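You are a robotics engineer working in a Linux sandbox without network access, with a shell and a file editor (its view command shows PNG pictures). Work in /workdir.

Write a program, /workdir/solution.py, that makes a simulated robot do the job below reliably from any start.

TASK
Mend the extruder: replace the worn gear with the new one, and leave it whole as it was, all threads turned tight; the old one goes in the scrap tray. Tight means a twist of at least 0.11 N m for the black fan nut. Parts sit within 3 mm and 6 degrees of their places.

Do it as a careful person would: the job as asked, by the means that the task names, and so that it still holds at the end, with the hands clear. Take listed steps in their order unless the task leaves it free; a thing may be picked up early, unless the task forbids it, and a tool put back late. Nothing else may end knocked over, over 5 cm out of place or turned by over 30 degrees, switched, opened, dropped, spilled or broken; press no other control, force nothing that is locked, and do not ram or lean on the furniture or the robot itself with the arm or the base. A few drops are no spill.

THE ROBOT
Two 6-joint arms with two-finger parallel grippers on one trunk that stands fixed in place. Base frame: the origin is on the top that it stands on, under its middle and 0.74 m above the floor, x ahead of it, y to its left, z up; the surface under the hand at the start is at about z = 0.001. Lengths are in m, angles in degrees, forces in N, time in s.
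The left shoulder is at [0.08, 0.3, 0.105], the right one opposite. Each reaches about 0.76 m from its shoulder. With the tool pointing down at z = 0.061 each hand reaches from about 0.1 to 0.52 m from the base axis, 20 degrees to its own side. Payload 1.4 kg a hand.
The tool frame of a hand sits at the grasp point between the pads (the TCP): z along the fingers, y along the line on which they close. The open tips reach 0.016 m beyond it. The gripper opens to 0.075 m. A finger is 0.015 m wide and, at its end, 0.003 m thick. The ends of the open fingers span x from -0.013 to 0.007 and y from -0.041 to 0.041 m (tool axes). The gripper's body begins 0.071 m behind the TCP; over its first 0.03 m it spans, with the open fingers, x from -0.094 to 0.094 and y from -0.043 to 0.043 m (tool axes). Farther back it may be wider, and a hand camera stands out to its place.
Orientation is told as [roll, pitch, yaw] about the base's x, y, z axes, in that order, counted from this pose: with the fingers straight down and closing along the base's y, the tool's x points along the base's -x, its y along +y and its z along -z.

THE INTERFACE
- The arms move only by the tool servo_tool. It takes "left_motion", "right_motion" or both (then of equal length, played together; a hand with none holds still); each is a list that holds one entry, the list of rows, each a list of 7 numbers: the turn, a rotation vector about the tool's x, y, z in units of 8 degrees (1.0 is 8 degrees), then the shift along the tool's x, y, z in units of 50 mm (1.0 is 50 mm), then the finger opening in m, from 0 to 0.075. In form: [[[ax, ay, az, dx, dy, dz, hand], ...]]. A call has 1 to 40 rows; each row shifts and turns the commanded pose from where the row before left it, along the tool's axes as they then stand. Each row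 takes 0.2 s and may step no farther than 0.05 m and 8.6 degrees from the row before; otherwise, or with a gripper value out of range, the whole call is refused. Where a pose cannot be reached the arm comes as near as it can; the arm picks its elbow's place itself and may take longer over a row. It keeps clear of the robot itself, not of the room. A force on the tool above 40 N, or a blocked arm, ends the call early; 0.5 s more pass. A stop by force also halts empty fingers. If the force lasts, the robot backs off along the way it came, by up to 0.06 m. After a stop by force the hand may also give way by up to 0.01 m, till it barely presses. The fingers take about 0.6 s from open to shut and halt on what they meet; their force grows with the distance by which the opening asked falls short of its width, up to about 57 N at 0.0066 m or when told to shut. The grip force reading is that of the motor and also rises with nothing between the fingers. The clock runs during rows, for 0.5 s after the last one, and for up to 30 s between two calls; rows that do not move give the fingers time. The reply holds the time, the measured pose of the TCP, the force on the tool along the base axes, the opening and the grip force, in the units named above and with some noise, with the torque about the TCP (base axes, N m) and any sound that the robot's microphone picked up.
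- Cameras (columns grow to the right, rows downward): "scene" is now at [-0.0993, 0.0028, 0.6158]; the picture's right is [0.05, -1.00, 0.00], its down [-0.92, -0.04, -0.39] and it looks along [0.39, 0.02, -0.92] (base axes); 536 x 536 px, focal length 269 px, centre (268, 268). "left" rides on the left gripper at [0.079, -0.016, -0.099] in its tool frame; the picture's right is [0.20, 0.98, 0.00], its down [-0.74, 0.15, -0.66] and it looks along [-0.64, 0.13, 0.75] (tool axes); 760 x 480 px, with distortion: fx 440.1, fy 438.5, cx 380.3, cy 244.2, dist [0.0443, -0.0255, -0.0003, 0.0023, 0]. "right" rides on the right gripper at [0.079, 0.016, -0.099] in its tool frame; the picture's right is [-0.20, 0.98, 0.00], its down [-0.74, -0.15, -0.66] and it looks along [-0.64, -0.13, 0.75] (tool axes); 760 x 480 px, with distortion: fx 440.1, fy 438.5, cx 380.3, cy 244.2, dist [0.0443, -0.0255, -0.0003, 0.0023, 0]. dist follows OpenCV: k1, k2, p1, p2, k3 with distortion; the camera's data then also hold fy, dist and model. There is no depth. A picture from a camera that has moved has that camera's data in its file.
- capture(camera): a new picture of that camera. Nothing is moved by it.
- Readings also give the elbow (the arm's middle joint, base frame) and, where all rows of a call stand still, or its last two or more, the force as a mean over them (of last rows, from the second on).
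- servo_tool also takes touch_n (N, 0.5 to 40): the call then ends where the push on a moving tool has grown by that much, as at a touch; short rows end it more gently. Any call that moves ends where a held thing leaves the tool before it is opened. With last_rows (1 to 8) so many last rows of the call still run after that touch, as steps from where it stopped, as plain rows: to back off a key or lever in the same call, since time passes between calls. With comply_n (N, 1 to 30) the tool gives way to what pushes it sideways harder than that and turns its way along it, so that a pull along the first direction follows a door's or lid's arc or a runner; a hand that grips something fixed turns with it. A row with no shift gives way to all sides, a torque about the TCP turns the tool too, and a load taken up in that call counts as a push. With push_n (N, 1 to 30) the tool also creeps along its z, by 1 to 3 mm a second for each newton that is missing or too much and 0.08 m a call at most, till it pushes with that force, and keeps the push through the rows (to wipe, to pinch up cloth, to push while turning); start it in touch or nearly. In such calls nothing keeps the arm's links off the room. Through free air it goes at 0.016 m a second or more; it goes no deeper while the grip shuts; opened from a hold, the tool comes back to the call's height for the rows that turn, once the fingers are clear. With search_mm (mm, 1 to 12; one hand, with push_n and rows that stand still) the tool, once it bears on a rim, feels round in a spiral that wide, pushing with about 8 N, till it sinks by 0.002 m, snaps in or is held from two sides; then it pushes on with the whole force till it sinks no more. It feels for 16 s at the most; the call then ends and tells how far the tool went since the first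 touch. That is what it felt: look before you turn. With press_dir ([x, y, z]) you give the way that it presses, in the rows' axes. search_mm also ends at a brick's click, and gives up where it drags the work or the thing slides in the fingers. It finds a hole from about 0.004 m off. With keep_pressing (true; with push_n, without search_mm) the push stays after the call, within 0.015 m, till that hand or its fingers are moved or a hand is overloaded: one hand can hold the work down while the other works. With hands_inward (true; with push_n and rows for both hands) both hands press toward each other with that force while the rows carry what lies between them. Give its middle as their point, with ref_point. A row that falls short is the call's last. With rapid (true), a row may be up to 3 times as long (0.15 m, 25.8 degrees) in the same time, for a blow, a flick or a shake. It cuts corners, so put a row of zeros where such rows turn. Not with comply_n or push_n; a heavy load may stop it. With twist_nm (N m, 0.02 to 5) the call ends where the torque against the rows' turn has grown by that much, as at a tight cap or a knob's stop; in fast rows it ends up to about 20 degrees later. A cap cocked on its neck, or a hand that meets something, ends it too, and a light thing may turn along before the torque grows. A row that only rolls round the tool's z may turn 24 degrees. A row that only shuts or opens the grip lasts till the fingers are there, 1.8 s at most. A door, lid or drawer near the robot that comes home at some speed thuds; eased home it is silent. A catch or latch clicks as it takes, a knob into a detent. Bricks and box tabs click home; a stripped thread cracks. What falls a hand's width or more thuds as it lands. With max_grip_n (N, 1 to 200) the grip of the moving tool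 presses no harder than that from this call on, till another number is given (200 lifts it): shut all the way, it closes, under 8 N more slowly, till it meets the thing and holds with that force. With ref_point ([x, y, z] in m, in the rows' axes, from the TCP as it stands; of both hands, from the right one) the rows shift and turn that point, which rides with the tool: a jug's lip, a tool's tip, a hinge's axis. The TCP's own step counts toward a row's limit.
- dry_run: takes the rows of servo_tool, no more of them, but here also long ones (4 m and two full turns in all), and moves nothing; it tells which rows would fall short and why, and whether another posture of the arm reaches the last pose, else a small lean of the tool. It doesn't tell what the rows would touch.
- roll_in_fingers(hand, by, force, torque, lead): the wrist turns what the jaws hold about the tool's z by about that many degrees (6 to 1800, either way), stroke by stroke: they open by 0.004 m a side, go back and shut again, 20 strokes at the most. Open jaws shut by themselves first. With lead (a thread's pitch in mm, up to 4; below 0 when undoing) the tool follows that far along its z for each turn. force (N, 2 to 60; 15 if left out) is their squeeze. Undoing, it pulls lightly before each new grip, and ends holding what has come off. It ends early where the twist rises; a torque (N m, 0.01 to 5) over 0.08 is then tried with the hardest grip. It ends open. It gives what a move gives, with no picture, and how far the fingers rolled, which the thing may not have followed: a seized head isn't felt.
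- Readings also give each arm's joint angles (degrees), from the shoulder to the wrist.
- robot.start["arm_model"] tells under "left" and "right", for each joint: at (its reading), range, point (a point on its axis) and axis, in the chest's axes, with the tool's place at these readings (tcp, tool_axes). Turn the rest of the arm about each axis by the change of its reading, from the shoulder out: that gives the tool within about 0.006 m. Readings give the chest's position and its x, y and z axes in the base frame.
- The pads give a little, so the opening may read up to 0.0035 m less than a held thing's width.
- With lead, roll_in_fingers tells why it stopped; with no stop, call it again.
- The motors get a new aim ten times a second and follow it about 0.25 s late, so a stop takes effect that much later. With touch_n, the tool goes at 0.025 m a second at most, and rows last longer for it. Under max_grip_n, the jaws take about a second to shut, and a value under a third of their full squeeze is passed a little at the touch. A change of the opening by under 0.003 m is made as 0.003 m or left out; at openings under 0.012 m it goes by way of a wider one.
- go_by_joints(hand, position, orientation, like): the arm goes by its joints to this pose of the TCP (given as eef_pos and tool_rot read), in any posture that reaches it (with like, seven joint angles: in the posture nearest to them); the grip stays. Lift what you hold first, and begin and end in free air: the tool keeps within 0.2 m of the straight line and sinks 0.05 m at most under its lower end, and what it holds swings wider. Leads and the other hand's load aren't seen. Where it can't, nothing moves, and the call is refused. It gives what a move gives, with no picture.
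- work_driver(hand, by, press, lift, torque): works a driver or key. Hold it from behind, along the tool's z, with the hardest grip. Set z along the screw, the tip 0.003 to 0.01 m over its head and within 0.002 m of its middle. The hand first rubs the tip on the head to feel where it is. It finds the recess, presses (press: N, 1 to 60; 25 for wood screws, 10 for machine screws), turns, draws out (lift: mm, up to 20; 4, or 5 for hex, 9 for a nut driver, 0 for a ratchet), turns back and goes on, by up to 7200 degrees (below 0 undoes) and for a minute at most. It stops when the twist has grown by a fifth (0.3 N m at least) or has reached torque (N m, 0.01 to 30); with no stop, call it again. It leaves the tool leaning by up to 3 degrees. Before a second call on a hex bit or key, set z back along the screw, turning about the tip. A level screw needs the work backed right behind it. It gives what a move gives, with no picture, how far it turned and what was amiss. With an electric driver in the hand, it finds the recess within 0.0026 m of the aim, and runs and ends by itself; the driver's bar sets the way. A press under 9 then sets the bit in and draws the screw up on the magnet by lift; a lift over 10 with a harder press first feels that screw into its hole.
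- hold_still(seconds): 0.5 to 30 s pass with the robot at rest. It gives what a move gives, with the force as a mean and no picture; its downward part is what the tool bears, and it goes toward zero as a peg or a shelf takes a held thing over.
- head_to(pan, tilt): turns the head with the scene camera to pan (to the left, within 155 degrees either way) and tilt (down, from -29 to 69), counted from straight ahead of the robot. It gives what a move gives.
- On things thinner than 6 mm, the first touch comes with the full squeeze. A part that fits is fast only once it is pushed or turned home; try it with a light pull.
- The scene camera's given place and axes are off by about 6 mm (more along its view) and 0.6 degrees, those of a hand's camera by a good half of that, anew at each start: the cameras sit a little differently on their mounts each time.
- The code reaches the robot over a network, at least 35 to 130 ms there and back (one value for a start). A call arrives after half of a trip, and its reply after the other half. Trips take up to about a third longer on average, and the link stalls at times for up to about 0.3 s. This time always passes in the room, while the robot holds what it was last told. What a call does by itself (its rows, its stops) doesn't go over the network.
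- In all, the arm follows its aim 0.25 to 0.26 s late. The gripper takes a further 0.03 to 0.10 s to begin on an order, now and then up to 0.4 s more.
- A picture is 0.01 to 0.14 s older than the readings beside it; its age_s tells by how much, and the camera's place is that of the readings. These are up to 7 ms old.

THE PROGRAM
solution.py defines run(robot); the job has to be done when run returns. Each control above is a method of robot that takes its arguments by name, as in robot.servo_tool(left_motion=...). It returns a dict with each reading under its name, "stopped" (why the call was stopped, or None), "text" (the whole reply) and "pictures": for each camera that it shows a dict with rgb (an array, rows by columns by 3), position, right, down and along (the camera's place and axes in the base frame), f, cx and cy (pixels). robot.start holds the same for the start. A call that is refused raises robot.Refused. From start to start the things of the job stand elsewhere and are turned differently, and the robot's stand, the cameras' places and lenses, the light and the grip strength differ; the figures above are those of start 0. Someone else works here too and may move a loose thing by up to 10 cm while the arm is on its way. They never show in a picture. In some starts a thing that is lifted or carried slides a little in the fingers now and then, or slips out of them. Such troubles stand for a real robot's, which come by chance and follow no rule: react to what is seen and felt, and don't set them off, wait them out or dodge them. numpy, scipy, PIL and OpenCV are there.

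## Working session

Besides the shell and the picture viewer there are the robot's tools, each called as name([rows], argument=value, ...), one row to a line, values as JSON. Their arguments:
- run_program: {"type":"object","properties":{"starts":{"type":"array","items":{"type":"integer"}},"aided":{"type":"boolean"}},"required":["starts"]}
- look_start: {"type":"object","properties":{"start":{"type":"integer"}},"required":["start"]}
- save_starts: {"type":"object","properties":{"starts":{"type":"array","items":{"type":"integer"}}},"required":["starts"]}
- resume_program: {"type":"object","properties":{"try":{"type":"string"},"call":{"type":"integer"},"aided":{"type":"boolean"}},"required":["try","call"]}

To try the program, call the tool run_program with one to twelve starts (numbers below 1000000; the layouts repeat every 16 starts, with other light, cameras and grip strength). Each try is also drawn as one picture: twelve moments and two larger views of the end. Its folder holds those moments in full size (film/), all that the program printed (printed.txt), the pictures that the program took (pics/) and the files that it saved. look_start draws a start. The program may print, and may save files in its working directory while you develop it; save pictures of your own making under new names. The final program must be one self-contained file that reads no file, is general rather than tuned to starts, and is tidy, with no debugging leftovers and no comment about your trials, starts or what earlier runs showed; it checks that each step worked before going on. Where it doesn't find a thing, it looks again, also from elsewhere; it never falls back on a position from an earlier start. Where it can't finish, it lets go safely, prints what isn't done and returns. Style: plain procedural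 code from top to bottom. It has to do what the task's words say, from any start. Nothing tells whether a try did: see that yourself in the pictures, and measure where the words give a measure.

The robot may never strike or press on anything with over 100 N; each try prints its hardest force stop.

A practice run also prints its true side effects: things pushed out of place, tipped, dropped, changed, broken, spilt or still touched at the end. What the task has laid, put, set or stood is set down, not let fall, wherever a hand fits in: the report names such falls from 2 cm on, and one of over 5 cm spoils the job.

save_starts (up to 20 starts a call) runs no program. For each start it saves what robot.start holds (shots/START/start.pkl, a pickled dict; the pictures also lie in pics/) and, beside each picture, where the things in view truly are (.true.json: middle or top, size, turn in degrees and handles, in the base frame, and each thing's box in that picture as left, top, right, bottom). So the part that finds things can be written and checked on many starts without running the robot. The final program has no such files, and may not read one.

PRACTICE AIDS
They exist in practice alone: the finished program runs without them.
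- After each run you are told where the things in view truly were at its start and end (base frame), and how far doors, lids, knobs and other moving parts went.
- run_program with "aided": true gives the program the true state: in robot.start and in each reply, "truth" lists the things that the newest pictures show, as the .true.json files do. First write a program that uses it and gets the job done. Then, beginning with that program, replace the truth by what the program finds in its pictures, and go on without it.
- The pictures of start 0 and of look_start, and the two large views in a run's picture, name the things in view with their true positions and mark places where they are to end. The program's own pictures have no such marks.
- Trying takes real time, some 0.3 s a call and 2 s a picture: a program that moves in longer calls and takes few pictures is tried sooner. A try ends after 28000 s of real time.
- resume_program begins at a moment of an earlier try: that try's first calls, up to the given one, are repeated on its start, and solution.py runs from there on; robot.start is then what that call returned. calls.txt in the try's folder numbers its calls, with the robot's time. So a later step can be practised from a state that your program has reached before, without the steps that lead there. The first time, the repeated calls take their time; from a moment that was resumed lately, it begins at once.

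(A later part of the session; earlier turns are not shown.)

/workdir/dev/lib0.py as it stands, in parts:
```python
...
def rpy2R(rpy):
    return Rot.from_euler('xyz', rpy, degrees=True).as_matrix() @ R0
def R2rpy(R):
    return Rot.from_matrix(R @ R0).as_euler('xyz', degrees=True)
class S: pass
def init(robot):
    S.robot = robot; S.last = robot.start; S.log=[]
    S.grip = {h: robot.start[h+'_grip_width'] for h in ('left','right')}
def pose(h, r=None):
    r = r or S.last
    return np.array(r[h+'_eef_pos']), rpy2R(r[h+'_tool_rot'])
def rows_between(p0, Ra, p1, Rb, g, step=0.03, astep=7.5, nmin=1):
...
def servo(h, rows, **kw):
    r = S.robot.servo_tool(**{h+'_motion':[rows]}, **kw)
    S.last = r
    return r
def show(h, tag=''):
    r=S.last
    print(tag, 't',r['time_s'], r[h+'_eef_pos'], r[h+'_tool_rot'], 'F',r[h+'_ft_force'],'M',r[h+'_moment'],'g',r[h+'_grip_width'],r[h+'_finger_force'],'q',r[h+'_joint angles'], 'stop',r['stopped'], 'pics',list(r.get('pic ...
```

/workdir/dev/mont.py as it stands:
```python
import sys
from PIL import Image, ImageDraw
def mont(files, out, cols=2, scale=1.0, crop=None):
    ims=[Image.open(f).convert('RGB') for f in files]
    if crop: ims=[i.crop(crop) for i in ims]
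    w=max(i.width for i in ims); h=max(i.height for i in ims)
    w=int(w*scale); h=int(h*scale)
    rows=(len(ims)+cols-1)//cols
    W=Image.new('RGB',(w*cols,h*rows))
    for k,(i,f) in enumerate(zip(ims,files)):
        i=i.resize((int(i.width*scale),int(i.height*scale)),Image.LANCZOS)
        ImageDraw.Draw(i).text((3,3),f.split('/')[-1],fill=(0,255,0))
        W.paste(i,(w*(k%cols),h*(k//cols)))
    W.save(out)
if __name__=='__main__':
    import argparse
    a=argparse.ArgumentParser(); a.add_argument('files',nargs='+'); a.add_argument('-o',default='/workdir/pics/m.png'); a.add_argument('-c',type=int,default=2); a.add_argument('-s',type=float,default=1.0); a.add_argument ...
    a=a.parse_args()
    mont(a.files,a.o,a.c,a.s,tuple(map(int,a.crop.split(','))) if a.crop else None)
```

```bash
cd /workdir; head -108 runs/003_start0/printed.txt | cut -c1-170 | sed 's/  */ /g'
```

```text
a [0.33, 0.15, 0.12] [0, 0, -30] t 1.8 [0.3294, 0.15, 0.1198] [-0.2, 0.0, -29.8] F [1.1, -0.7, 0.6] M [-0.02, 0.02, -0.02] g 0.075 0.0 q [29.1, 17.6, 0.0, 85.3, 77.0, 89.
1mm [1 0 0] 1 0 -> [ 1.3 -0.3 0.1] rot [-0. -0.1 -0.1] dq [-0.1 0.2 0. -0.3 0. 0. -0.1] F [-0.8, 0.0, -1.2] t 2.6
1mm [1 0 0] 1 0 -> [ 1.5 -0.5 0.1] rot [-0. -0.1 0. ] dq [ 0. 0.3 0. -0.4 0. 0. 0. ] F [0.6, -1.2, 0.7] t 3.5
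1mm [1 0 0] 1 0 -> [-0.2 0.6 -0.4] rot [ 0. 0.1 -0. ] dq [-0.1 0. 0. 0.2 0. 0. -0.1] F [-0.6, 0.4, -1.0] t 4.2
1mm [1 0 0] 1 0 -> [ 1.5 -0.6 0. ] rot [-0. -0.1 0. ] dq [ 0. 0.3 0. -0.5 0.1 0. 0. ] F [-0.7, 1.1, 0.3] t 5.0
1mm [1 0 0] 1 0 -> [1. 0.7 0.3] rot [-0. -0.1 0. ] dq [-0.2 0.1 0. -0.2 0. 0. -0.2] F [-1.3, 0.8, -1.5] t 5.8
1mm [-1 0 0] 1 0 -> [-0.5 -0.2 0.1] rot [ 0. 0.1 -0. ] dq [ 0.1 -0.1 0. 0.1 0.1 0. 0.1] F [-2.0, 1.2, -1.7] t 6.6
1mm [-1 0 0] 1 0 -> [-0.5 0. 0. ] rot [ 0. -0. -0.1] dq [ 0. 0. 0. 0.1 -0.1 0. 0. ] F [0.1, -0.3, 0.6] t 7.4
1mm [-1 0 0] 1 0 -> [-1.9 0.3 -0.4] rot [0.1 0.2 0. ] dq [ 0.1 -0.3 0. 0.5 0. 0. 0. ] F [0.9, -0.6, 0.4] t 8.2
1mm [-1 0 0] 1 0 -> [-1. -0.4 0.5] rot [ 0. -0. -0.1] dq [ 0.2 -0.2 0. 0.2 0. 0. 0.1] F [1.3, -0.4, 0.0] t 9.0
1mm [-1 0 0] 1 0 -> [ 0. 0. -0.2] rot [0. 0. 0.] dq [0. 0. 0. 0. 0. 0. 0.] F [0.2, 0.1, 0.6] t 9.8
1mm [0 1 0] 1 0 -> [-0.8 0.9 -0.5] rot [0.1 0.1 0. ] dq [-0.1 -0.1 0. 0.3 -0.1 0. -0.1] F [1.3, -0.1, -0.2] t 10.6
1mm [0 1 0] 1 0 -> [-0.3 0.8 0.5] rot [-0.1 -0.1 0.1] dq [-0.1 -0.2 0. 0.1 0.1 0. 0. ] F [0.6, -0.3, 0.8] t 11.3
1mm [0 1 0] 1 0 -> [ 0.6 1.1 -0.2] rot [0. 0. 0.] dq [-0.2 -0.1 0. 0.1 -0.1 0. -0.2] F [1.8, -1.4, 1.2] t 12.1
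1mm [0 1 0] 1 0 -> [-0.7 0.6 0.1] rot [ 0. -0. 0.1] dq [ 0. -0.2 0. 0.3 -0.1 0. 0. ] F [1.0, -0.7, -0.2] t 12.9
1mm [0 1 0] 1 0 -> [0.6 1.4 0.4] rot [-0. -0.1 0. ] dq [-0.3 -0.1 0. 0. 0. 0. -0.2] F [-0.1, -0.8, 0.3] t 13.7
1mm [ 0 -1 0] 1 0 -> [-0.2 -0.4 -0.1] rot [ 0. 0. -0.1] dq [0.1 0. 0. 0. 0. 0. 0. ] F [0.7, 0.0, 0.4] t 14.5
1mm [ 0 -1 0] 1 0 -> [-0.5 -0.9 0.1] rot [ 0.1 0.1 -0.1] dq [0.2 0.1 0. 0. 0. 0. 0.1] F [-0.7, 0.4, -0.4] t 15.3
1mm [ 0 -1 0] 1 0 -> [ 0.7 -0.9 0.1] rot [-0.1 -0.2 -0. ] dq [ 0. 0.1 0. -0.3 0. 0. 0. ] F [-0.9, -0.5, -0.6] t 16.1
1mm [ 0 -1 0] 1 0 -> [ 0. -0.8 0.2] rot [0. 0. 0.] dq [ 0.2 0.1 0. -0.1 0. 0. 0.2] F [-0.5, 1.4, -1.4] t 16.9
1mm [ 0 -1 0] 1 0 -> [ 0.2 -1.2 -0.1] rot [0. 0. 0.] dq [ 0.1 0.1 0. -0.2 0.1 0. 0.1] F [-1.1, 0.1, -1.0] t 17.7
1mm [0 0 1] 1 0 -> [ 0. -0.1 0. ] rot [0. 0. 0.] dq [0. 0. 0. 0. 0. 0. 0.] F [-0.4, 0.0, -0.7] t 18.4
1mm [0 0 1] 1 0 -> [ 0.3 -0.3 1.5] rot [-0.1 -0.1 -0.1] dq [ 0. 0. 0. -0.4 0.3 0. 0. ] F [-1.1, 0.6, -0.5] t 19.3
1mm [0 0 1] 1 0 -> [0.1 0. 1. ] rot [0. 0. 0.] dq [ 0.1 0.1 0. -0.3 0.2 0. 0. ] F [-0.7, 1.0, -0.4] t 20.1
1mm [0 0 1] 1 0 -> [-1. -0.1 0.6] rot [ 0.1 0.2 -0. ] dq [0.1 0. 0. 0. 0.2 0. 0.1] F [-0.2, 1.4, -0.8] t 20.9
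1mm [0 0 1] 1 0 -> [ 0.3 -0.3 0.5] rot [-0.1 -0.1 0. ] dq [ 0. 0. 0. -0.2 0.2 0. 0. ] F [-0.1, 1.0, -0.2] t 21.6
1mm [ 0 0 -1] 1 0 -> [0.3 0.5 0. ] rot [-0. -0. 0.1] dq [-0.1 -0.1 0. 0. -0.1 0. 0. ] F [0.6, 0.5, -0.3] t 22.4
1mm [ 0 0 -1] 1 0 -> [-0.4 0.1 -0.5] rot [0. 0. 0.] dq [ 0. 0.1 0. 0.1 -0.1 0. 0. ] F [0.2, -1.2, -0.4] t 23.2
1mm [ 0 0 -1] 1 0 -> [-0.4 0.3 -1.4] rot [0.1 0.2 0. ] dq [ 0. -0.1 0. 0.4 -0.1 0. 0. ] F [1.4, -1.8, 1.5] t 24.0
1mm [ 0 0 -1] 1 0 -> [ 0.3 0.2 -0.7] rot [0. 0. 0.] dq [-0.1 0.1 0. 0.2 -0.2 0. 0. ] F [1.1, 0.3, 0.0] t 24.8
1mm [ 0 0 -1] 1 0 -> [-0.6 0.1 -1.6] rot [0.1 0.1 0. ] dq [ 0.1 0. 0. 0.3 -0.2 0. 0. ] F [-2.4, 1.0, -0.2] t 25.6
.4mm [0.4 0. 0. ] 1 0 -> [-0.1 -0.1 0. ] rot [0. 0. 0.] dq [ 0. -0.1 0. 0. 0. 0. 0. ] F [-0.6, 0.0, 0.3] t 26.4
.4mm [0.4 0. 0. ] 1 0 -> [0. 0. 0.] rot [0. 0. 0.] dq [0. 0. 0. 0. 0. 0. 0.] F [-0.4, -0.6, 0.0] t 27.2
.4mm [0.4 0. 0. ] 1 0 -> [1. 0. 0.3] rot [-0.1 -0.1 0.1] dq [-0.1 0.1 0. -0.2 0. 0. 0. ] F [-0.8, 0.0, 0.2] t 28.0
.4mm [0.4 0. 0. ] 1 0 -> [0.1 0. 0. ] rot [0. 0. 0.] dq [0. 0. 0. 0. 0. 0. 0.] F [-0.6, -0.2, -0.4] t 28.8
.4mm [-0.4 0. 0. ] 1 0 -> [0. 0. 0.] rot [0. 0. 0.] dq [0. 0. 0. 0. 0. 0. 0.] F [-2.2, 0.0, -0.4] t 29.6
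.4mm [-0.4 0. 0. ] 1 0 -> [0. 0. 0.] rot [0. 0. 0.] dq [0. 0. 0. 0. 0. 0. 0.] F [-0.9, 0.9, -0.7] t 30.4
.4mm [-0.4 0. 0. ] 1 0 -> [-0.5 -0.8 0.2] rot [ 0. -0. -0.1] dq [0.2 0. 0. 0. 0. 0. 0.1] F [1.1, -0.1, -0.2] t 31.1
.4mm [-0.4 0. 0. ] 1 0 -> [0. 0. 0.] rot [0. 0. 0.] dq [0. 0. 0. 0. 0. 0. 0.] F [1.0, -0.5, -0.1] t 32.0
.4mm [0. 0.4 0. ] 1 0 -> [-0.4 0.8 -0.3] rot [0.1 0.1 0.1] dq [-0.1 -0.1 0. 0.3 -0.1 0. -0.1] F [1.0, -1.0, -0.4] t 32.7
.4mm [0. 0.4 0. ] 1 0 -> [0.1 0. 0. ] rot [0. 0. 0.] dq [-0.1 0. 0. -0.1 0. 0. 0. ] F [0.6, 0.8, 0.3] t 33.5
.4mm [0. 0.4 0. ] 1 0 -> [0. 0. 0.] rot [0. 0. 0.] dq [0. 0. 0. 0. 0. 0. 0.] F [-0.4, 0.5, -0.8] t 34.3
.4mm [0. 0.4 0. ] 1 0 -> [ 0. 1. -0.5] rot [ 0. -0. 0.1] dq [-0.1 0. 0. 0.1 -0.1 0. 0. ] F [0.5, -1.0, 0.0] t 35.1
.4mm [ 0. -0.4 0. ] 1 0 -> [0. 0.1 0. ] rot [0. 0. 0.] dq [0. 0. 0. 0. 0. 0. 0.] F [0.5, -0.7, 0.6] t 35.9
.4mm [ 0. -0.4 0. ] 1 0 -> [0. 0. 0.] rot [0. 0. 0.] dq [0. 0. 0. 0. 0. 0. 0.] F [1.6, -0.3, 0.8] t 36.7
.4mm [ 0. -0.4 0. ] 1 0 -> [ 0.2 -1.1 0.4] rot [-0.1 -0.1 -0.2] dq [ 0.1 0. 0. -0.1 0. 0. 0. ] F [-1.1, -0.1, -0.9] t 37.5
.4mm [ 0. -0.4 0. ] 1 0 -> [0. 0. 0.] rot [0. 0. 0.] dq [0. 0. 0. 0. 0. 0. 0.] F [-1.1, 0.7, -0.5] t 38.3
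.4mm [0. 0. 0.4] 1 0 -> [ 0.3 -0.4 1. ] rot [-0.1 -0.1 0. ] dq [ 0.1 0. 0. -0.2 0.1 0. 0. ] F [-1.2, 0.1, -0.6] t 39.1
.4mm [0. 0. 0.4] 1 0 -> [-0.1 -0.1 0. ] rot [0. 0. 0.] dq [0. 0. 0. 0. 0. 0. 0.] F [0.1, 0.6, 0.0] t 39.9
.4mm [0. 0. 0.4] 1 0 -> [0. 0. 0.] rot [0. 0. 0.] dq [0. 0. 0. 0. 0. 0. 0.] F [0.0, -1.0, 0.5] t 40.7
.4mm [0. 0. 0.4] 1 0 -> [ 0.1 -0.3 0.6] rot [0. 0. 0.] dq [ 0. 0. 0. -0.1 0.2 0. 0. ] F [-0.8, 0.1, -1.0] t 41.5
.4mm [ 0. 0. -0.4] 1 0 -> [ 0. -0.1 -0.1] rot [-0.1 -0.1 -0. ] dq [0.1 0. 0. 0. 0. 0. 0. ] F [-0.2, 0.3, -0.2] t 42.3
.4mm [ 0. 0. -0.4] 1 0 -> [0. 0. 0.] rot [0.1 0.1 0. ] dq [0. 0. 0. 0. 0. 0. 0.] F [-0.4, -1.0, -0.4] t 43.1
.4mm [ 0. 0. -0.4] 1 0 -> [-0.1 0. -0.8] rot [ 0. -0. -0.1] dq [ 0. 0. 0. 0.1 -0.2 0. 0. ] F [0.7, 0.5, 0.3] t 43.9
.4mm [ 0. 0. -0.4] 1 0 -> [-0.1 0. -0.1] rot [0. 0. 0.] dq [0. 0. 0. 0.1 0. 0. 0. ] F [0.4, -0.2, -0.4] t 44.6
5mm [5 0 0] 1 0 -> [ 5.1 -0.1 -0.1] rot [-0.1 -0.2 0.2] dq [-0.4 0.9 0. -1.3 0.2 0. -0.2] F [-1.4, 0.0, -1.5] t 45.4
5mm [5 0 0] 1 0 -> [ 5.1 0. -0.4] rot [-0. -0. 0.1] dq [-0.4 1.1 0. -1.4 0.3 0. -0.4] F [-1.6, 0.9, 0.0] t 46.2
5mm [-5 0 0] 1 0 -> [-4.9 0.7 0. ] rot [ 0.2 0.3 -0.2] dq [ 0.3 -0.9 0. 1.3 -0.2 0. 0.2] F [1.8, -0.8, 0.6] t 47.0
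5mm [-5 0 0] 1 0 -> [-5.4 -0.3 -0.3] rot [0.1 0.1 0. ] dq [ 0.4 -0.9 0. 1.3 -0.2 0. 0.4] F [1.6, 0.5, -0.3] t 47.8
5mm slow [5 0 0] 8 0 -> [ 4.7 -0.6 0.4] rot [-0.2 -0.3 0.2] dq [-0.2 0.6 0. -1. 0. 0. -0.1] F [-2.2, 0.3, -0.2] t 50.0
5mm slow [5 0 0] 8 0 -> [4.2 0.7 0.1] rot [0. 0. 0.] dq [-0.5 0.9 0. -1.1 0.3 0. -0.4] F [-1.1, 1.3, -1.2] t 52.2
5mm slow [-5 0 0] 8 0 -> [-3.7 -0.1 -0.4] rot [ 0.2 0.3 -0.2] dq [ 0.3 -0.6 0. 0.9 -0.2 0. 0.1] F [1.4, 0.5, 0.2] t 54.4
5mm slow [-5 0 0] 8 0 -> [-5. 0.4 -0.1] rot [ 0.1 0.1 -0.1] dq [ 0.4 -0.9 0. 1.3 -0.2 0. 0.3] F [0.9, -0.8, 0.2] t 56.6
5mm wait [5 0 0] 1 6 -> [ 5. -0.9 0.3] rot [-0.2 -0.3 0.2] dq [-0.3 0.7 0. -1.2 0.1 0. -0.1] F [-0.2, 0.2, -0.1] t 58.6
5mm wait [5 0 0] 1 6 -> [ 4.9 -0.3 0.3] rot [-0. -0. 0.1] dq [-0.4 1.1 0. -1.4 0.3 0. -0.3] F [-1.5, 1.3, -0.5] t 60.6
5mm wait [-5 0 0] 1 6 -> [-5. 1.5 -0.2] rot [ 0.2 0.3 -0.2] dq [ 0.3 -0.9 0. 1.3 0. 0. 0.1] F [0.9, -0.3, 0.2] t 62.6
5mm wait [-5 0 0] 1 6 -> [-5.7 -0.4 -0.2] rot [0.1 0.1 0. ] dq [ 0.4 -1. 0. 1.3 -0.3 0. 0.4] F [1.4, -0.3, 0.3] t 64.6
5mm [0 5 0] 1 0 -> [ 0. 4.3 -0.2] rot [-0.1 -0.1 0.2] dq [-0.6 -0.6 0. 0.9 -0.3 0. -0.4] F [0.7, -0.6, 1.3] t 65.3
5mm [0 5 0] 1 0 -> [ 0.3 4.4 -0.2] rot [0. 0. 0.] dq [-0.7 -0.4 0. 0.6 -0.2 0. -0.7] F [1.4, -0.8, -0.4] t 66.1
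5mm [ 0 -5 0] 1 0 -> [ 0.1 -3.6 1.2] rot [-0.1 -0.2 -0.1] dq [ 0.6 0.2 0. -0.6 0.1 0. 0.5] F [-1.6, 1.2, -0.1] t 66.9
5mm [ 0 -5 0] 1 0 -> [ 0.6 -5.3 0.2] rot [-0.1 -0.1 -0.1] dq [ 0.7 0.6 0. -0.8 0.1 0. 0.6] F [-1.1, 0.7, -0.3] t 67.7
5mm slow [0 5 0] 8 0 -> [ 0.3 4.1 -0.8] rot [0.1 0.2 0.2] dq [-0.6 -0.2 0. 0.4 0. 0. -0.4] F [1.0, -0.2, 0.8] t 69.9
5mm slow [0 5 0] 8 0 -> [-0.9 4.7 -0.1] rot [ 0. 0.1 -0. ] dq [-0.7 -0.6 0. 0.8 -0.1 0. -0.6] F [1.2, -0.9, 0.3] t 72.1
5mm slow [ 0 -5 0] 8 0 -> [ 0.3 -4. 0.4] rot [-0.2 -0.3 -0.2] dq [ 0.6 0.3 0. -0.5 0. 0. 0.3] F [-1.7, 0.5, -1.1] t 74.3
5mm slow [ 0 -5 0] 8 0 -> [ 0.9 -4.7 0.2] rot [ 0. -0. -0.1] dq [ 0.6 0.6 0. -0.8 0.1 0. 0.6] F [-0.9, 0.2, -0.5] t 76.5
5mm wait [0 5 0] 1 6 -> [-0.7 4.5 -0.4] rot [0.1 0.2 0.3] dq [-0.5 -0.4 0. 0.6 0. 0. -0.4] F [1.3, -0.4, 0.5] t 78.5
5mm wait [0 5 0] 1 6 -> [-0.6 4.7 -0.2] rot [ 0. 0.1 -0. ] dq [-0.7 -0.5 0. 0.8 -0.1 0. -0.6] F [0.8, -1.2, 0.5] t 80.5
5mm wait [ 0 -5 0] 1 6 -> [ 1. -4. 0.8] rot [-0.1 -0.3 -0.1] dq [ 0.5 0.3 0. -0.7 0.1 0. 0.4] F [0.2, 0.2, -0.7] t 82.5
5mm wait [ 0 -5 0] 1 6 -> [ 0.2 -5. 0.1] rot [-0. -0. -0.1] dq [ 0.7 0.6 0. -0.8 0.2 0. 0.6] F [0.0, 1.3, -0.5] t 84.5
5mm [0 0 5] 1 0 -> [-0.5 -0.3 3.7] rot [ 0.1 0.1 -0. ] dq [ 0.1 0. 0. -0.8 0.8 0. 0.1] F [0.4, 1.5, -0.4] t 85.3
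5mm [0 0 5] 1 0 -> [ 0.1 -0.1 5. ] rot [0. 0. 0.] dq [ 0. 0. 0. -1.3 1.2 0. -0.1] F [-0.7, 0.0, -0.9] t 86.0
5mm [ 0 0 -5] 1 0 -> [ 0.2 0.1 -3.4] rot [0. 0. 0.] dq [ 0. 0. 0. 0.8 -0.8 0. 0.1] F [0.9, 0.6, 1.0] t 86.8
5mm [ 0 0 -5] 1 0 -> [-0.7 0.2 -5.5] rot [ 0.1 0.1 -0.1] dq [ 0. 0. 0. 1.4 -1.2 0. 0. ] F [1.4, -0.2, 0.6] t 87.6
5mm slow [0 0 5] 8 0 -> [ 0.6 -0.2 4. ] rot [-0.1 -0.1 0. ] dq [ 0. 0. 0. -1.1 0.9 0. 0. ] F [-0.4, 0.5, -0.1] t 89.8
5mm slow [0 0 5] 8 0 -> [-0.2 -0.3 4.7] rot [-0. -0. 0.1] dq [ 0. 0.1 0. -1.1 1.1 0. 0. ] F [0.0, 0.5, -0.9] t 92.0
5mm slow [ 0 0 -5] 8 0 -> [-0.3 0. -3.6] rot [0.1 0.1 0. ] dq [ 0.1 0. 0. 0.8 -0.7 0. 0. ] F [1.0, 0.2, 1.3] t 94.2
5mm slow [ 0 0 -5] 8 0 -> [-0.3 0.2 -5.9] rot [ 0.1 0.2 -0. ] dq [ 0. 0. 0. 1.4 -1.3 0. 0.1] F [0.5, -0.8, -0.3] t 96.4
5mm wait [0 0 5] 1 6 -> [1. 0.1 5.2] rot [-0.2 -0.3 0.1] dq [-0.1 0.1 0. -1.2 1. 0. -0.1] F [-1.4, -0.3, -0.9] t 98.4
5mm wait [0 0 5] 1 6 -> [-0.2 -0.3 4.8] rot [ 0. 0. -0.1] dq [ 0. 0. 0. -1.2 1.1 0. 0. ] F [0.2, -0.3, -0.1] t 100.4
5mm wait [ 0 0 -5] 1 6 -> [-0.2 0.4 -4.1] rot [0.1 0.2 0. ] dq [ 0. 0. 0. 1. -0.8 0. 0. ] F [0.9, 0.0, 0.3] t 102.4
5mm wait [ 0 0 -5] 1 6 -> [-0.6 0. -5.3] rot [0.1 0.1 0. ] dq [ 0. 0. 0. 1.2 -1.1 0. 0.1] F [0.1, -0.3, -0.2] t 104.4
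zero [0, 0, 0] 1 5 -> [0. 0. 0.] rot [0. 0. 0.] dq [ 0. -0.1 0. 0. 0. 0. 0. ] F [0.3, 0.4, -0.5] t 106.2
zero [0, 0, 0] 1 5 -> [ 0. -0.1 0. ] rot [0. 0. 0.] dq [0. 0. 0. 0. 0. 0. 0.] F [0.1, -0.5, -0.2] t 108.0
zero [0, 0, 0] 1 5 -> [0. 0. 0.] rot [0. 0. 0.] dq [0. 0. 0. 0. 0. 0. 0.] F [0.1, -1.1, -0.6] t 109.8
down [0, 0, -30] 6 0 -> [ 0.5 -0.2 -29.5] rot [-0.1 -0.2 0. ] dq [ 0. 0.2 0. 6.6 -6.9 0. 0. ] F [0.3, 0.2, 0.3] t 111.6
up [0, 0, 30] 6 0 -> [ 0.2 0.4 28.1] rot [ 0. -0. 0.1] dq [ 0. -0.3 0. -6.1 6.4 0. 0. ] F [0.4, -0.5, -0.6] t 113.4
down [0, 0, -30] 6 0 -> [ -0.9 -0.4 -28.6] rot [-0. 0. -0.1] dq [ 0.1 0.2 0. 6.3 -6.5 0. 0. ] F [0.3, 0.6, 0.0] t 115.2
up [0, 0, 30] 6 0 -> [ 1.3 0.4 29. ] rot [ 0. -0. 0.1] dq [-0.2 -0.1 0. -6.5 6.6 0. -0.1] F [0.2, -0.2, -0.6] t 117.0
down [0, 0, -30] 30 0 -> [ -0.8 -0.1 -28.4] rot [0. 0. 0.] dq [ 0.1 0.2 0. 6.2 -6.4 0. 0.1] F [0.5, 0.1, 0.6] t 123.6
up [0, 0, 30] 30 0 -> [ 0.5 -0.2 28. ] rot [-0.1 -0.1 -0.1] dq [ 0. -0.3 0. -6. 6.2 0. 0. ] F [-1.4, 1.5, -0.7] t 130.2
down [0, 0, -30] 30 0 -> [ -0.9 -0.5 -28.3] rot [0.1 0.1 0. ] dq [ 0.1 0.3 0. 6.1 -6.3 0. 0. ] F [1.5, 0.1, 1.0] t 136.8
up [0, 0, 30] 30 0 -> [ 0.7 0. 28.4] rot [-0.1 -0.1 -0. ] dq [ 0. -0.2 0. -6.2 6.3 0. 0. ] F [0.2, 0.8, -0.2] t 143.4
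a [0.33, 0.15, 0.12] [0, 0, -30] t 144.2 [0.3299, 0.15, 0.1204] [0.1, 0.0, -30.2] F [-1.0, 0.6, 0.2] M [-0.03, -0.03, 0.01] g 0.075 0.0 q [29.2, 17.8, 0.0, 85.0, 77.3, 90
a [0.33, 0.15, 0.12] [0, 0, -30] t 145.0 [0.3301, 0.1508, 0.12] [0.0, 0.1, -29.8] F [1.3, 0.0, 0.4] M [0.0, 0.01, -0.03] g 0.075 0.1 q [29.0, 17.8, 0.0, 85.1, 77.2, 90.0,
a [0.33, 0.15, 0.12] [0, 0, -30] t 145.8 [0.3298, 0.1499, 0.1201] [0.0, 0.1, -30.0] F [-1.1, 0.6, -0.4] M [-0.01, 0.0, -0.02] g 0.075 0.0 q [29.2, 17.8, 0.0, 85.0, 77.2, 
g0.06 t 146.8 [0.3299, 0.1499, 0.1201] [0.0, 0.0, -30.0] F [0.2, -0.1, -0.6] M [-0.04, -0.02, 0.0] g 0.06 0.1 q [29.2, 17.8, 0.0, 85.1, 77.2, 90.0, -0.8] stop None pics [
g0.045 t 147.8 [0.3299, 0.1499, 0.1201] [0.0, 0.0, -30.0] F [0.0, 0.7, 0.9] M [-0.02, 0.03, -0.02] g 0.045 0.2 q [29.2, 17.8, 0.0, 85.1, 77.2, 90.0, -0.8] stop None pics 
g0.03 t 148.9 [0.3298, 0.1499, 0.1201] [0.0, 0.0, -30.0] F [0.3, 1.1, -0.3] M [-0.01, 0.01, 0.01] g 0.03 0.0 q [29.2, 17.8, 0.0, 85.1, 77.2, 90.0, -0.8] stop None pics []
```

```bash
cd /workdir/runs/003_start0/pics; ls *.png; python3 /workdir/dev/mont.py $(ls 1*_left.png | sed -n '2p;4p;6p') $(ls 1*_right.png | sed -n '1p;3p;4p')
```

```text
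000_left.png
000_right.png
000_scene.png
129_left.png
131_left.png
133_left.png
135_left.png
137_left.png
140_left.png
143_right.png
145_right.png
147_right.png
149_right.png
```

View /workdir/pics/m.png

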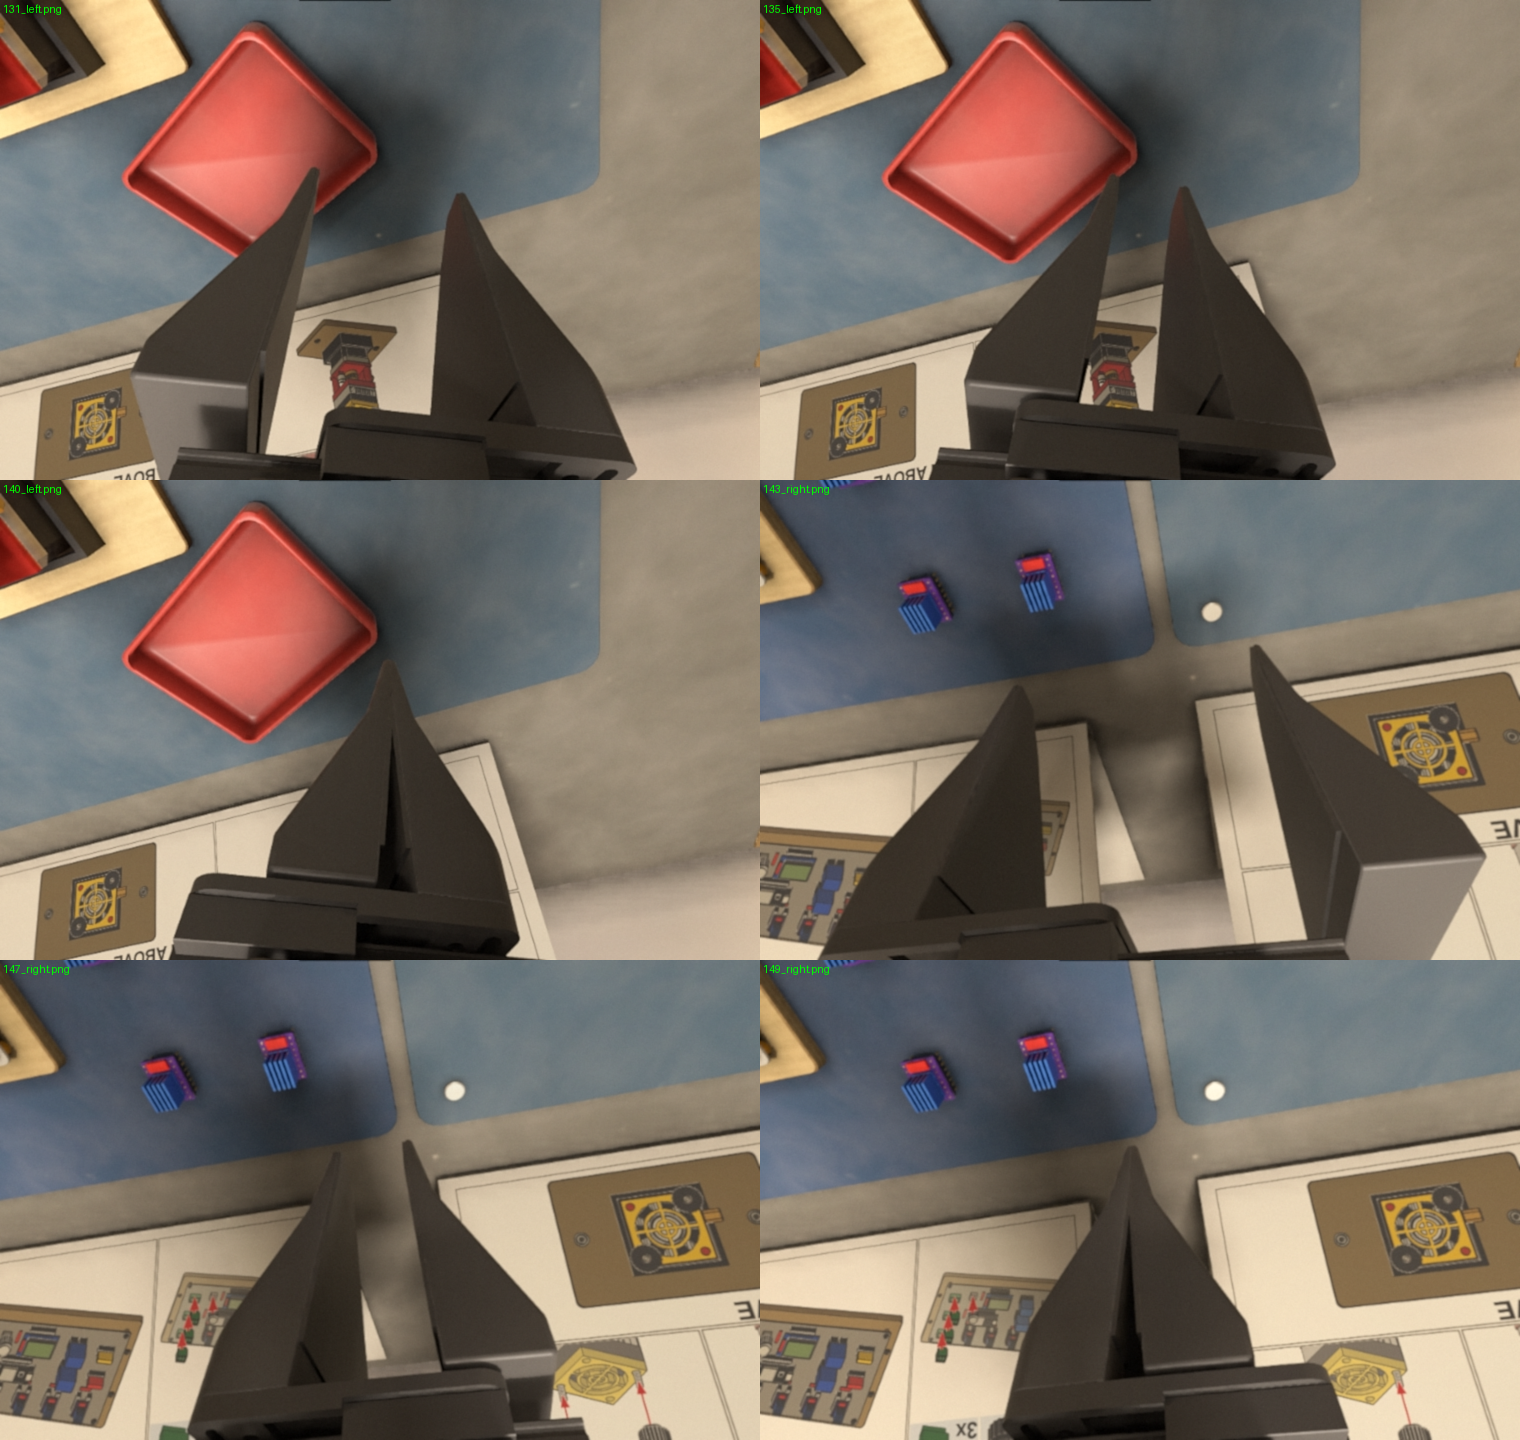

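```bash
cd /workdir; cat >> dev/lib0.py <<'EOF'
def go(h, p, rpy, tag='', g=None, **k):
    if g is not None: S.grip[h]=g
    p0,Ra = pose(h)
    R = rpy if np.ndim(rpy)==2 else rpy2R(rpy)
    rows=rows_between(p0,Ra,np.array(p,float),R,S.grip[h],**k)
    for i in range(0,len(rows),40): r=servo(h, rows[i:i+40])
    show(h, f'{tag} {np.round(p,4)} {np.round(R2rpy(R),1)}')
    for kk in r:
        if 'reach' in kk: print('   ',kk,r[kk])
    return r
def snap(cam, tag=''):
    r=S.robot.capture(camera=cam)
    pic=dict(r['pictures'][cam])
    rec={'tag':tag,'cam':cam,'pic':pic,'read':{k:v for k,v in S.last.items() if k not in('pictures','text','truth','arm_model')},'truth':r.get('truth')}
    S.log.append(rec)
    return rec
def dump(name='log.pkl'):
    pickle.dump({'log':S.log,'arm_model':S.robot.start.get('arm_model')},open(name,'wb'))
def tilted(h, p, tilt, yaw, side=0):
    c=np.array([0.06,0.3 if h=='left' else -0.3]); u=np.array(p[:2])-c; u/=np.linalg.norm(u)
    ax=np.array([u[1],-u[0],0.])
    return Rot.from_rotvec(np.radians(tilt)*ax+np.radians(side)*np.array([u[0],u[1],0])).as_matrix()@rpy2R([0,0,yaw])
EOF
cat > dev/e3.py <<'EOF'
def run(robot):
    init(robot)
    h='left'
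    E=np.array([0.305,0.168,0.])
    go(h,[0.36,0.27,0.15],[0,0,0])
    for z,t,yaw,dx,dy in [(0.16,0,0,0,0),(0.16,0,30,0,0),(0.16,0,60,0,0),(0.16,0,85,0,0),(0.16,0,-30,0,0),(0.16,0,-60,0,0),(0.16,0,-90,0,0),(0.16,0,-135,0,0),
                    (0.17,20,-90,0,0),(0.17,20,-30,-0.01,0),(0.17,20,30,-0.01,0),(0.21,25,-30,0,0),(0.16,10,-30,-0.04,0.02),(0.15,0,-30,0.03,-0.02),(0.16,0,0,0,0)]:
        p=E+[dx,dy,z]
        go(h,p,tilted(h,p,t,yaw)); snap(h,'ext')
    go(h,[0.22,0.17,0.16],[0,0,0]); go(h,[0.24,0.17,0.09],[0,-25,0]); snap(h,'ext')
    go(h,[0.22,0.17,0.16],[0,-10,0]);go(h,[0.25,0.02,0.14],[0,0,-20])
    go(h,[0.25,-0.02,0.07],[0,0,0],g=0.02)
    go('right',[0.30,-0.25,0.14],[0,0,45])
    go('right',[0.25,-0.12,0.10],[0,-40,90])
    for yaw in (0,-45,-90,-135,45):
        go(h,[0.25,-0.02,0.07],[0,0,yaw]); snap('right','fing')
    go(h,[0.25,-0.02,0.07],[0,0,-90],g=0.0); snap('right','fing')
    go(h,[0.25,-0.02,0.07],[0,0,-90],g=0.042); snap('right','fing')
    dump()
EOF
cat dev/lib0.py dev/e3.py > solution.py
```

```text
(no output)
```

run_program(starts=[7], aided=true)

```text
start 7: the program ran to its end; ended at 53 s after 53 calls; force stops 0; side effects: none; picture: runs/004_start7/film.png
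truly, at the start (base frame, m): new gear middle [0.142, 0.067, 0.007], turned -25.0 degrees; extruder cover middle [0.305, 0.167, 0.082], turned -90.0 degrees; heat sink middle [0.305, 0.168, 0.091], turned -90.0 degrees; cooling fan middle [0.305, 0.168, 0.102], turned -90.0 degrees; fan guard middle [0.305, 0.168, 0.11], turned -90.0 degrees; black fan nut middle [0.321, 0.151, 0.119], turned -90.0 degrees; black fan nut middle [0.289, 0.184, 0.119], turned -90.0 degrees; scrap tray top [0.211, -0.078, 0.006], turned 84.0 degrees; stepper driver middle [0.37, -0.192, 0.014], turned -90.0 degrees; stepper driver middle [0.43, -0.192, 0.014], turned -90.0 degrees; plug-in relay middle [0.305, -0.193, 0.017], turned -90.0 degrees; stepper driver middle [0.37, -0.137, 0.014], turned -90.0 degrees; stepper driver middle [0.43, -0.137, 0.014], turned -90.0 degrees; plug-in relay middle [0.305, -0.138, 0.017], turned -90.0 degrees; processor module middle [0.22, -0.277, 0.009], turned -90.0 degrees; leaflet middle [0.619, -0.352, 0.133], turned -90.0 degrees
truly, at the end (base frame, m): new gear middle [0.142, 0.067, 0.007], turned -25.0 degrees; shaft bearing middle [0.305, 0.168, 0.073], turned -90.0 degrees; extruder cover middle [0.305, 0.167, 0.082], turned -90.0 degrees; heat sink middle [0.305, 0.168, 0.091], turned -90.0 degrees; cooling fan middle [0.305, 0.168, 0.102], turned -90.0 degrees; fan guard middle [0.305, 0.168, 0.11], turned -90.0 degrees; black fan nut middle [0.321, 0.151, 0.119], turned -90.0 degrees; black fan nut middle [0.289, 0.184, 0.119], turned -90.0 degrees; worn gear middle [0.305, 0.168, 0.062], turned -90.0 degrees; scrap tray top [0.211, -0.078, 0.006], turned 84.0 degrees; plug-in relay middle [0.305, -0.138, 0.017], turned -90.0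 degrees; scrap tray middle [0.211, -0.078, 0.013], turned 84.0 degrees; plug-in relay middle [0.305, -0.193, 0.017], turned -90.0 degrees; stepper driver middle [0.37, -0.137, 0.014], turned -90.0 degrees; processor module middle [0.22, -0.277, 0.009], turned -90.0 degrees; display module middle [0.22, -0.367, 0.01], turned -90.0 degrees
[0.2997, -0.2497, 0.1405] [0.0, 0.2, 44.9] F [2.8, 0.2, 0.2] M [0.01, -0.02, -0.04] g 0.0749 0.1 q [16.8, 2.6, 0.0, 98.5, 79.1, 90.1, -28.2] stop None pics []
 [ 0.25 -0.12  0.1 ] [ -0. -40.  90.] t 42.1 [0.2495, -0.1203, 0.1004] [-0.1, -39.9, 90.2] F [0.5, 0.3, 0.2] M [-0.02, 0.03, -0.02] g 0.0749 0.0 q [29.4, -17.9, 0.0, 128.8, 46.8, 56.0, -53.8] stop None pics []
 [ 0.25 -0.02  0.07] [0. 0. 0.] t 43.1 [0.2492, -0.0199, 0.0683] [0.2, 0.3, 0.4] F [1.2, -1.8, 0.0] M [0.03, 0.04, 0.02] g 0.0195 0.0 q [53.8, 28.6, 0.0, 81.7, 70.1, 89.9, 54.2] stop None pics []
 [ 0.25 -0.02  0.07] [  0.   0. -45.] t 44.7 [0.25, -0.0203, 0.0702] [0.0, 0.1, -17.2] F [-0.9, 2.1, 0.3] M [-0.04, 0.02, 0.04] g 0.0195 0.0 q [55.1, 30.8, 0.0, 77.9, 71.4, 89.9, 37.9] stop None pics []
    left hand out of reach, approached as far as the arm can row 4 (row 4: the arm would meet the other arm; short by 0.0 m and 6.0 degrees)
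 [ 0.25 -0.02  0.07] [  0.   0. -90.] t 45.6 [0.25, -0.0204, 0.0702] [0.0, 0.1, -17.2] F [-1.3, 1.3, 0.5] M [-0.03, 0.0, 0.01] g 0.0195 0.0 q [55.1, 30.8, 0.0, 77.9, 71.4, 89.9, 37.9] stop None pics []
    left hand out of reach, approached as far as the arm can row 1 (row 1: the arm would meet the other arm; short by 0.0 m and 7.0 degrees)
 [ 0.25 -0.02  0.07] [   0.    0. -135.] t 46.5 [0.25, -0.0204, 0.0702] [-0.1, 0.1, -17.3] F [0.2, 2.0, -0.4] M [-0.04, 0.0, 0.03] g 0.0195 0.1 q [55.1, 30.8, 0.0, 77.9, 71.4, 89.9, 37.9] stop None pics []
    left hand out of reach, approached as far as the arm can row 1 (row 1: the arm would meet the other arm; short by 0.0 m and 7.0 degrees)
 [ 0.25 -0.02  0.07] [ 0.  0. 45.] t 49.0 [0.2443, -0.0094, 0.0682] [2.1, -1.2, 41.7] F [1.2, 1.4, -0.9] M [-0.28, -0.21, -0.34] g 0.0195 0.0 q [52.7, 21.1, 0.0, 92.3, 68.8, 91.0, 94.4] stop None pics []
 [ 0.25 -0.02  0.07] [  0.   0. -90.] t 52.0 [0.2541, -0.0255, 0.0699] [-0.2, -1.5, -26.4] F [0.3, -0.8, 0.9] M [0.02, 0.0, 0.02] g 0.0 41.2 q [56.2, 31.8, 0.0, 76.1, 70.7, 90.6, 29.7] stop None pics []
    left hand out of reach, approached as far as the arm can row 11 (row 11: the arm would meet the other arm; short by 0.001 m and 7.0 degrees)
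 [ 0.25 -0.02  0.07] [  0.   0. -90.] t 52.9 [0.2536, -0.0253, 0.0701] [-0.2, -1.5, -26.8] F [1.3, 0.0, -0.2] M [0.03, 0.0, -0.03] g 0.0419 0.0 q [56.2, 31.8, 0.0, 76.1, 70.8, 90.6, 29.5] stop None pics []
    left hand out of reach, approached as far as the arm can row 1 (row 1: the arm would meet the other arm; short by 0.001 m and 7.0 degrees)
```

```bash
cd /workdir/runs/004_start7; ls . pics | tr '\n' ' '; head -24 printed.txt | cut -c1-200| sed 's/  */ /g'; cd pics;  python3 /workdir/dev/mont.py $(ls 0*_right.png | sed -n '2p;3p;6p;8p') $(ls 0*_left.png | sed -n '16p;17p')
```

```text
.: calls.txt film film.png log.pkl pics printed.txt solution.py  pics: 000_left.json 000_left.png 000_right.json 000_right.png 000_scene.json 000_scene.png 003_left.json 003_left.png 005_left.json 005_left.png 008_left.json 008_left.png 010_left.json 010_left.png 013_left.json 013_left.png 015_left.json 015_left.png 017_left.json 017_left.png 020_left.json 020_left.png 022_left.json 022_left.png 024_left.json 024_left.png 027_left.json 027_left.png 029_left.json 029_left.png 031_left.json 031_left.png 034_left.json 034_left.png 036_left.json 036_left.png 039_left.json 039_left.png 048_right.json 048_right.png 050_right.json 050_right.png 053_right.json 053_right.png 055_right.json 055_right.png 057_right.json 057_right.png 060_right.json 060_right.png 062_right.json 062_right.png  [0.36 0.27 0.15] [0. 0. 0.] t 1.0 [0.3607, 0.271, 0.1491] [-0.2, -0.2, -0.1] F [2.3, -0.6, 0.9] M [0.0, 0.02, -0.03] g 0.0749 0.2 q [4.7, 16.4, 0.0, 80.3, 83.1, 89.8, 4.7] stop None pics []
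 [0.305 0.168 0.16 ] [0. 0. 0.] t 2.4 [0.3046, 0.1663, 0.1604] [-0.1, 0.4, 0.0] F [0.0, 0.6, -0.7] M [-0.02, -0.04, -0.02] g 0.0749 0.0 q [24.7, 10.9, 0.0, 84.6, 84.8, 89.8, 24.7] stop None pics []
 [0.305 0.168 0.16 ] [ 0. 0. 30.] t 4.1 [0.3051, 0.1683, 0.1599] [0.1, -0.1, 29.7] F [1.0, -0.9, 0.5] M [0.03, 0.02, -0.03] g 0.0749 0.0 q [21.3, 7.4, 0.0, 88.7, 83.9, 90.1, 51.0] stop None pics []
 [0.305 0.168 0.16 ] [ 0. 0. 60.] t 5.8 [0.304, 0.1681, 0.1597] [0.2, -0.1, 60.1] F [0.9, -0.3, 1.5] M [0.0, 0.04, -0.01] g 0.0749 0.0 q [19.5, 2.8, 0.0, 93.9, 83.6, 90.2, 79.6] stop None pics []
 [0.305 0.168 0.16 ] [ 0. 0. 85.] t 7.4 [0.306, 0.1683, 0.1601] [-0.1, 0.0, 85.1] F [1.0, -0.2, 0.3] M [0.04, -0.03, 0.0] g 0.0749 0.2 q [19.4, -1.2, 0.0, 97.9, 83.3, 90.0, 104.5] stop None pics []
 [0.305 0.168 0.16 ] [ 0. 0. -30.] t 11.3 [0.3043, 0.1682, 0.1606] [0.0, -0.4, -29.8] F [-1.5, 1.9, -0.5] M [0.02, -0.03, 0.02] g 0.0749 0.0 q [28.5, 11.0, 0.0, 84.3, 84.3, 90.0, -1.2] stop None pi
 [0.305 0.168 0.16 ] [ 0. 0. -60.] t 13.0 [0.3047, 0.1677, 0.1602] [-0.1, 0.1, -59.7] F [1.9, -0.8, 0.6] M [0.05, -0.01, 0.01] g 0.0749 0.1 q [32.6, 10.4, 0.0, 85.2, 84.6, 90.0, -27.1] stop None pi
 [0.305 0.168 0.16 ] [ 0. 0. -90.] t 14.8 [0.3045, 0.1688, 0.1599] [-0.1, 0.0, -90.0] F [-1.6, 1.2, -0.5] M [0.01, -0.02, 0.01] g 0.0749 0.1 q [35.6, 6.8, 0.0, 89.4, 83.9, 89.9, -54.4] stop None pi
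 [0.305 0.168 0.16 ] [ 0. 0. -135.] t 16.9 [0.3056, 0.1664, 0.1595] [-0.3, 0.1, -135.4] F [1.5, -0.7, 0.8] M [-0.01, 0.0, 0.01] g 0.0749 0.0 q [37.6, 0.2, 0.0, 96.6, 83.5, 90.2, -97.8] stop None 
 [0.305 0.168 0.17 ] [ 17.8 -9.3 -91.5] t 19.0 [0.3042, 0.169, 0.1705] [17.7, -9.4, -91.4] F [1.3, -1.6, 0.9] M [0.01, 0.01, -0.02] g 0.0749 0.0 q [37.3, -11.2, 0.0, 105.9, 65.6, 93.0, -53.2] stop No
 [0.295 0.168 0.17 ] [ 0.2 -20. -30. ] t 21.4 [0.2955, 0.1679, 0.1699] [0.5, -20.3, -30.4] F [0.1, -0.1, 1.4] M [-0.01, 0.02, -0.02] g 0.0749 0.1 q [29.5, -8.8, 0.0, 102.3, 66.1, 90.2, -0.9] stop No
 [0.295 0.168 0.17 ] [-17.4 -10. 31.5] t 24.0 [0.2955, 0.1688, 0.1697] [-17.3, -9.8, 31.6] F [-1.0, 0.8, -2.0] M [0.0, 0.02, -0.01] g 0.0749 0.0 q [19.8, -12.3, 0.0, 106.8, 65.9, 86.7, 50.5] stop No
 [0.305 0.168 0.21 ] [ 0.8 -25. -30.2] t 26.5 [0.3056, 0.1672, 0.2107] [0.6, -25.2, -29.9] F [0.4, 0.5, 0.1] M [-0.01, 0.01, 0.02] g 0.0749 0.0 q [28.6, -9.2, 0.0, 94.1, 69.8, 90.1, -1.1] stop None 
 [0.265 0.188 0.16 ] [ 0.2 -10. -30. ] t 27.9 [0.2652, 0.1883, 0.1605] [0.3, -10.1, -29.9] F [-0.1, -0.2, 1.3] M [0.02, -0.02, -0.03] g 0.0749 0.1 q [28.9, -7.5, 0.0, 102.6, 74.8, 90.1, -1.0] stop N
 [0.335 0.148 0.15 ] [ 0. 0. -30.] t 29.2 [0.3337, 0.1479, 0.1501] [0.1, 0.0, -30.2] F [-2.7, 1.1, -1.5] M [-0.07, -0.03, -0.04] g 0.0749 0.0 q [29.2, 19.3, 0.0, 76.1, 84.5, 90.1, -0.9] stop None p
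 [0.305 0.168 0.16 ] [0. 0. 0.] t 30.9 [0.3058, 0.1681, 0.1589] [-0.1, 0.4, -0.1] F [1.4, -1.6, 1.0] M [-0.01, 0.0, -0.01] g 0.0749 0.2 q [24.4, 10.9, 0.0, 84.9, 84.4, 89.8, 24.3] stop None pics []
 [0.22 0.17 0.16] [0. 0. 0.] t 32.2 [0.2195, 0.1686, 0.1602] [-0.1, 0.0, -0.1] F [-0.3, -0.4, -1.0] M [-0.01, 0.0, -0.07] g 0.0749 0.1 q [32.8, -6.1, 0.0, 102.4, 83.6, 89.9, 32.7] stop None pics []
 [0.24 0.17 0.09] [ 0. -25. 0.] t 33.6 [0.2405, 0.171, 0.0904] [0.2, -24.8, 0.1] F [1.3, -0.1, 1.3] M [0.01, 0.07, -0.02] g 0.0749 0.1 q [40.8, -21.5, 0.0, 130.0, 52.4, 106.2, 38.2] stop None pics 
 [0.22 0.17 0.16] [ 0. -10. 0.] t 34.9 [0.2193, 0.171, 0.1595] [0.1, -10.6, 0.2] F [-0.8, 1.5, -1.7] M [0.02, -0.01, 0.01] g 0.0749 0.1 q [36.9, -14.1, 0.0, 107.9, 77.7, 96.4, 36.6] stop None pics 
 [0.25 0.02 0.14] [ 0. 0. -20.] t 36.8 [0.2497, 0.0201, 0.1398] [-0.1, -0.1, -19.8] F [-0.8, 2.9, -1.6] M [-0.01, -0.01, 0.0] g 0.0749 0.1 q [51.9, 23.1, 0.0, 73.2, 83.4, 90.0, 32.1] stop None pics
 [ 0.25 -0.02 0.07] [0. 0. 0.] t 38.0 [0.2502, -0.0207, 0.0715] [-0.1, 0.1, -0.8] F [-0.2, 0.7, 1.0] M [-0.01, -0.04, 0.0] g 0.0195 0.0 q [53.9, 28.6, 0.0, 80.8, 70.6, 89.9, 53.1] stop None pics []
 [ 0.3 -0.25 0.14] [ 0. 0. 45.] t 40.0 [0.2997, -0.2497, 0.1405] [0.0, 0.2, 44.9] F [2.8, 0.2, 0.2] M [0.01, -0.02, -0.04] g 0.0749 0.1 q [16.8, 2.6, 0.0, 98.5, 79.1, 90.1, -28.2] stop None pics []
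 [ 0.25 -0.12 0.1 ] [ -0. -40. 90.] t 42.1 [0.2495, -0.1203, 0.1004] [-0.1, -39.9, 90.2] F [0.5, 0.3, 0.2] M [-0.02, 0.03, -0.02] g 0.0749 0.0 q [29.4, -17.9, 0.0, 128.8, 46.8, 56.0, -53.8] stop Non
 [ 0.25 -0.02 0.07] [0. 0. 0.] t 43.1 [0.2492, -0.0199, 0.0683] [0.2, 0.3, 0.4] F [1.2, -1.8, 0.0] M [0.03, 0.04, 0.02] g 0.0195 0.0 q [53.8, 28.6, 0.0, 81.7, 70.1, 89.9, 54.2] stop None pics []
```

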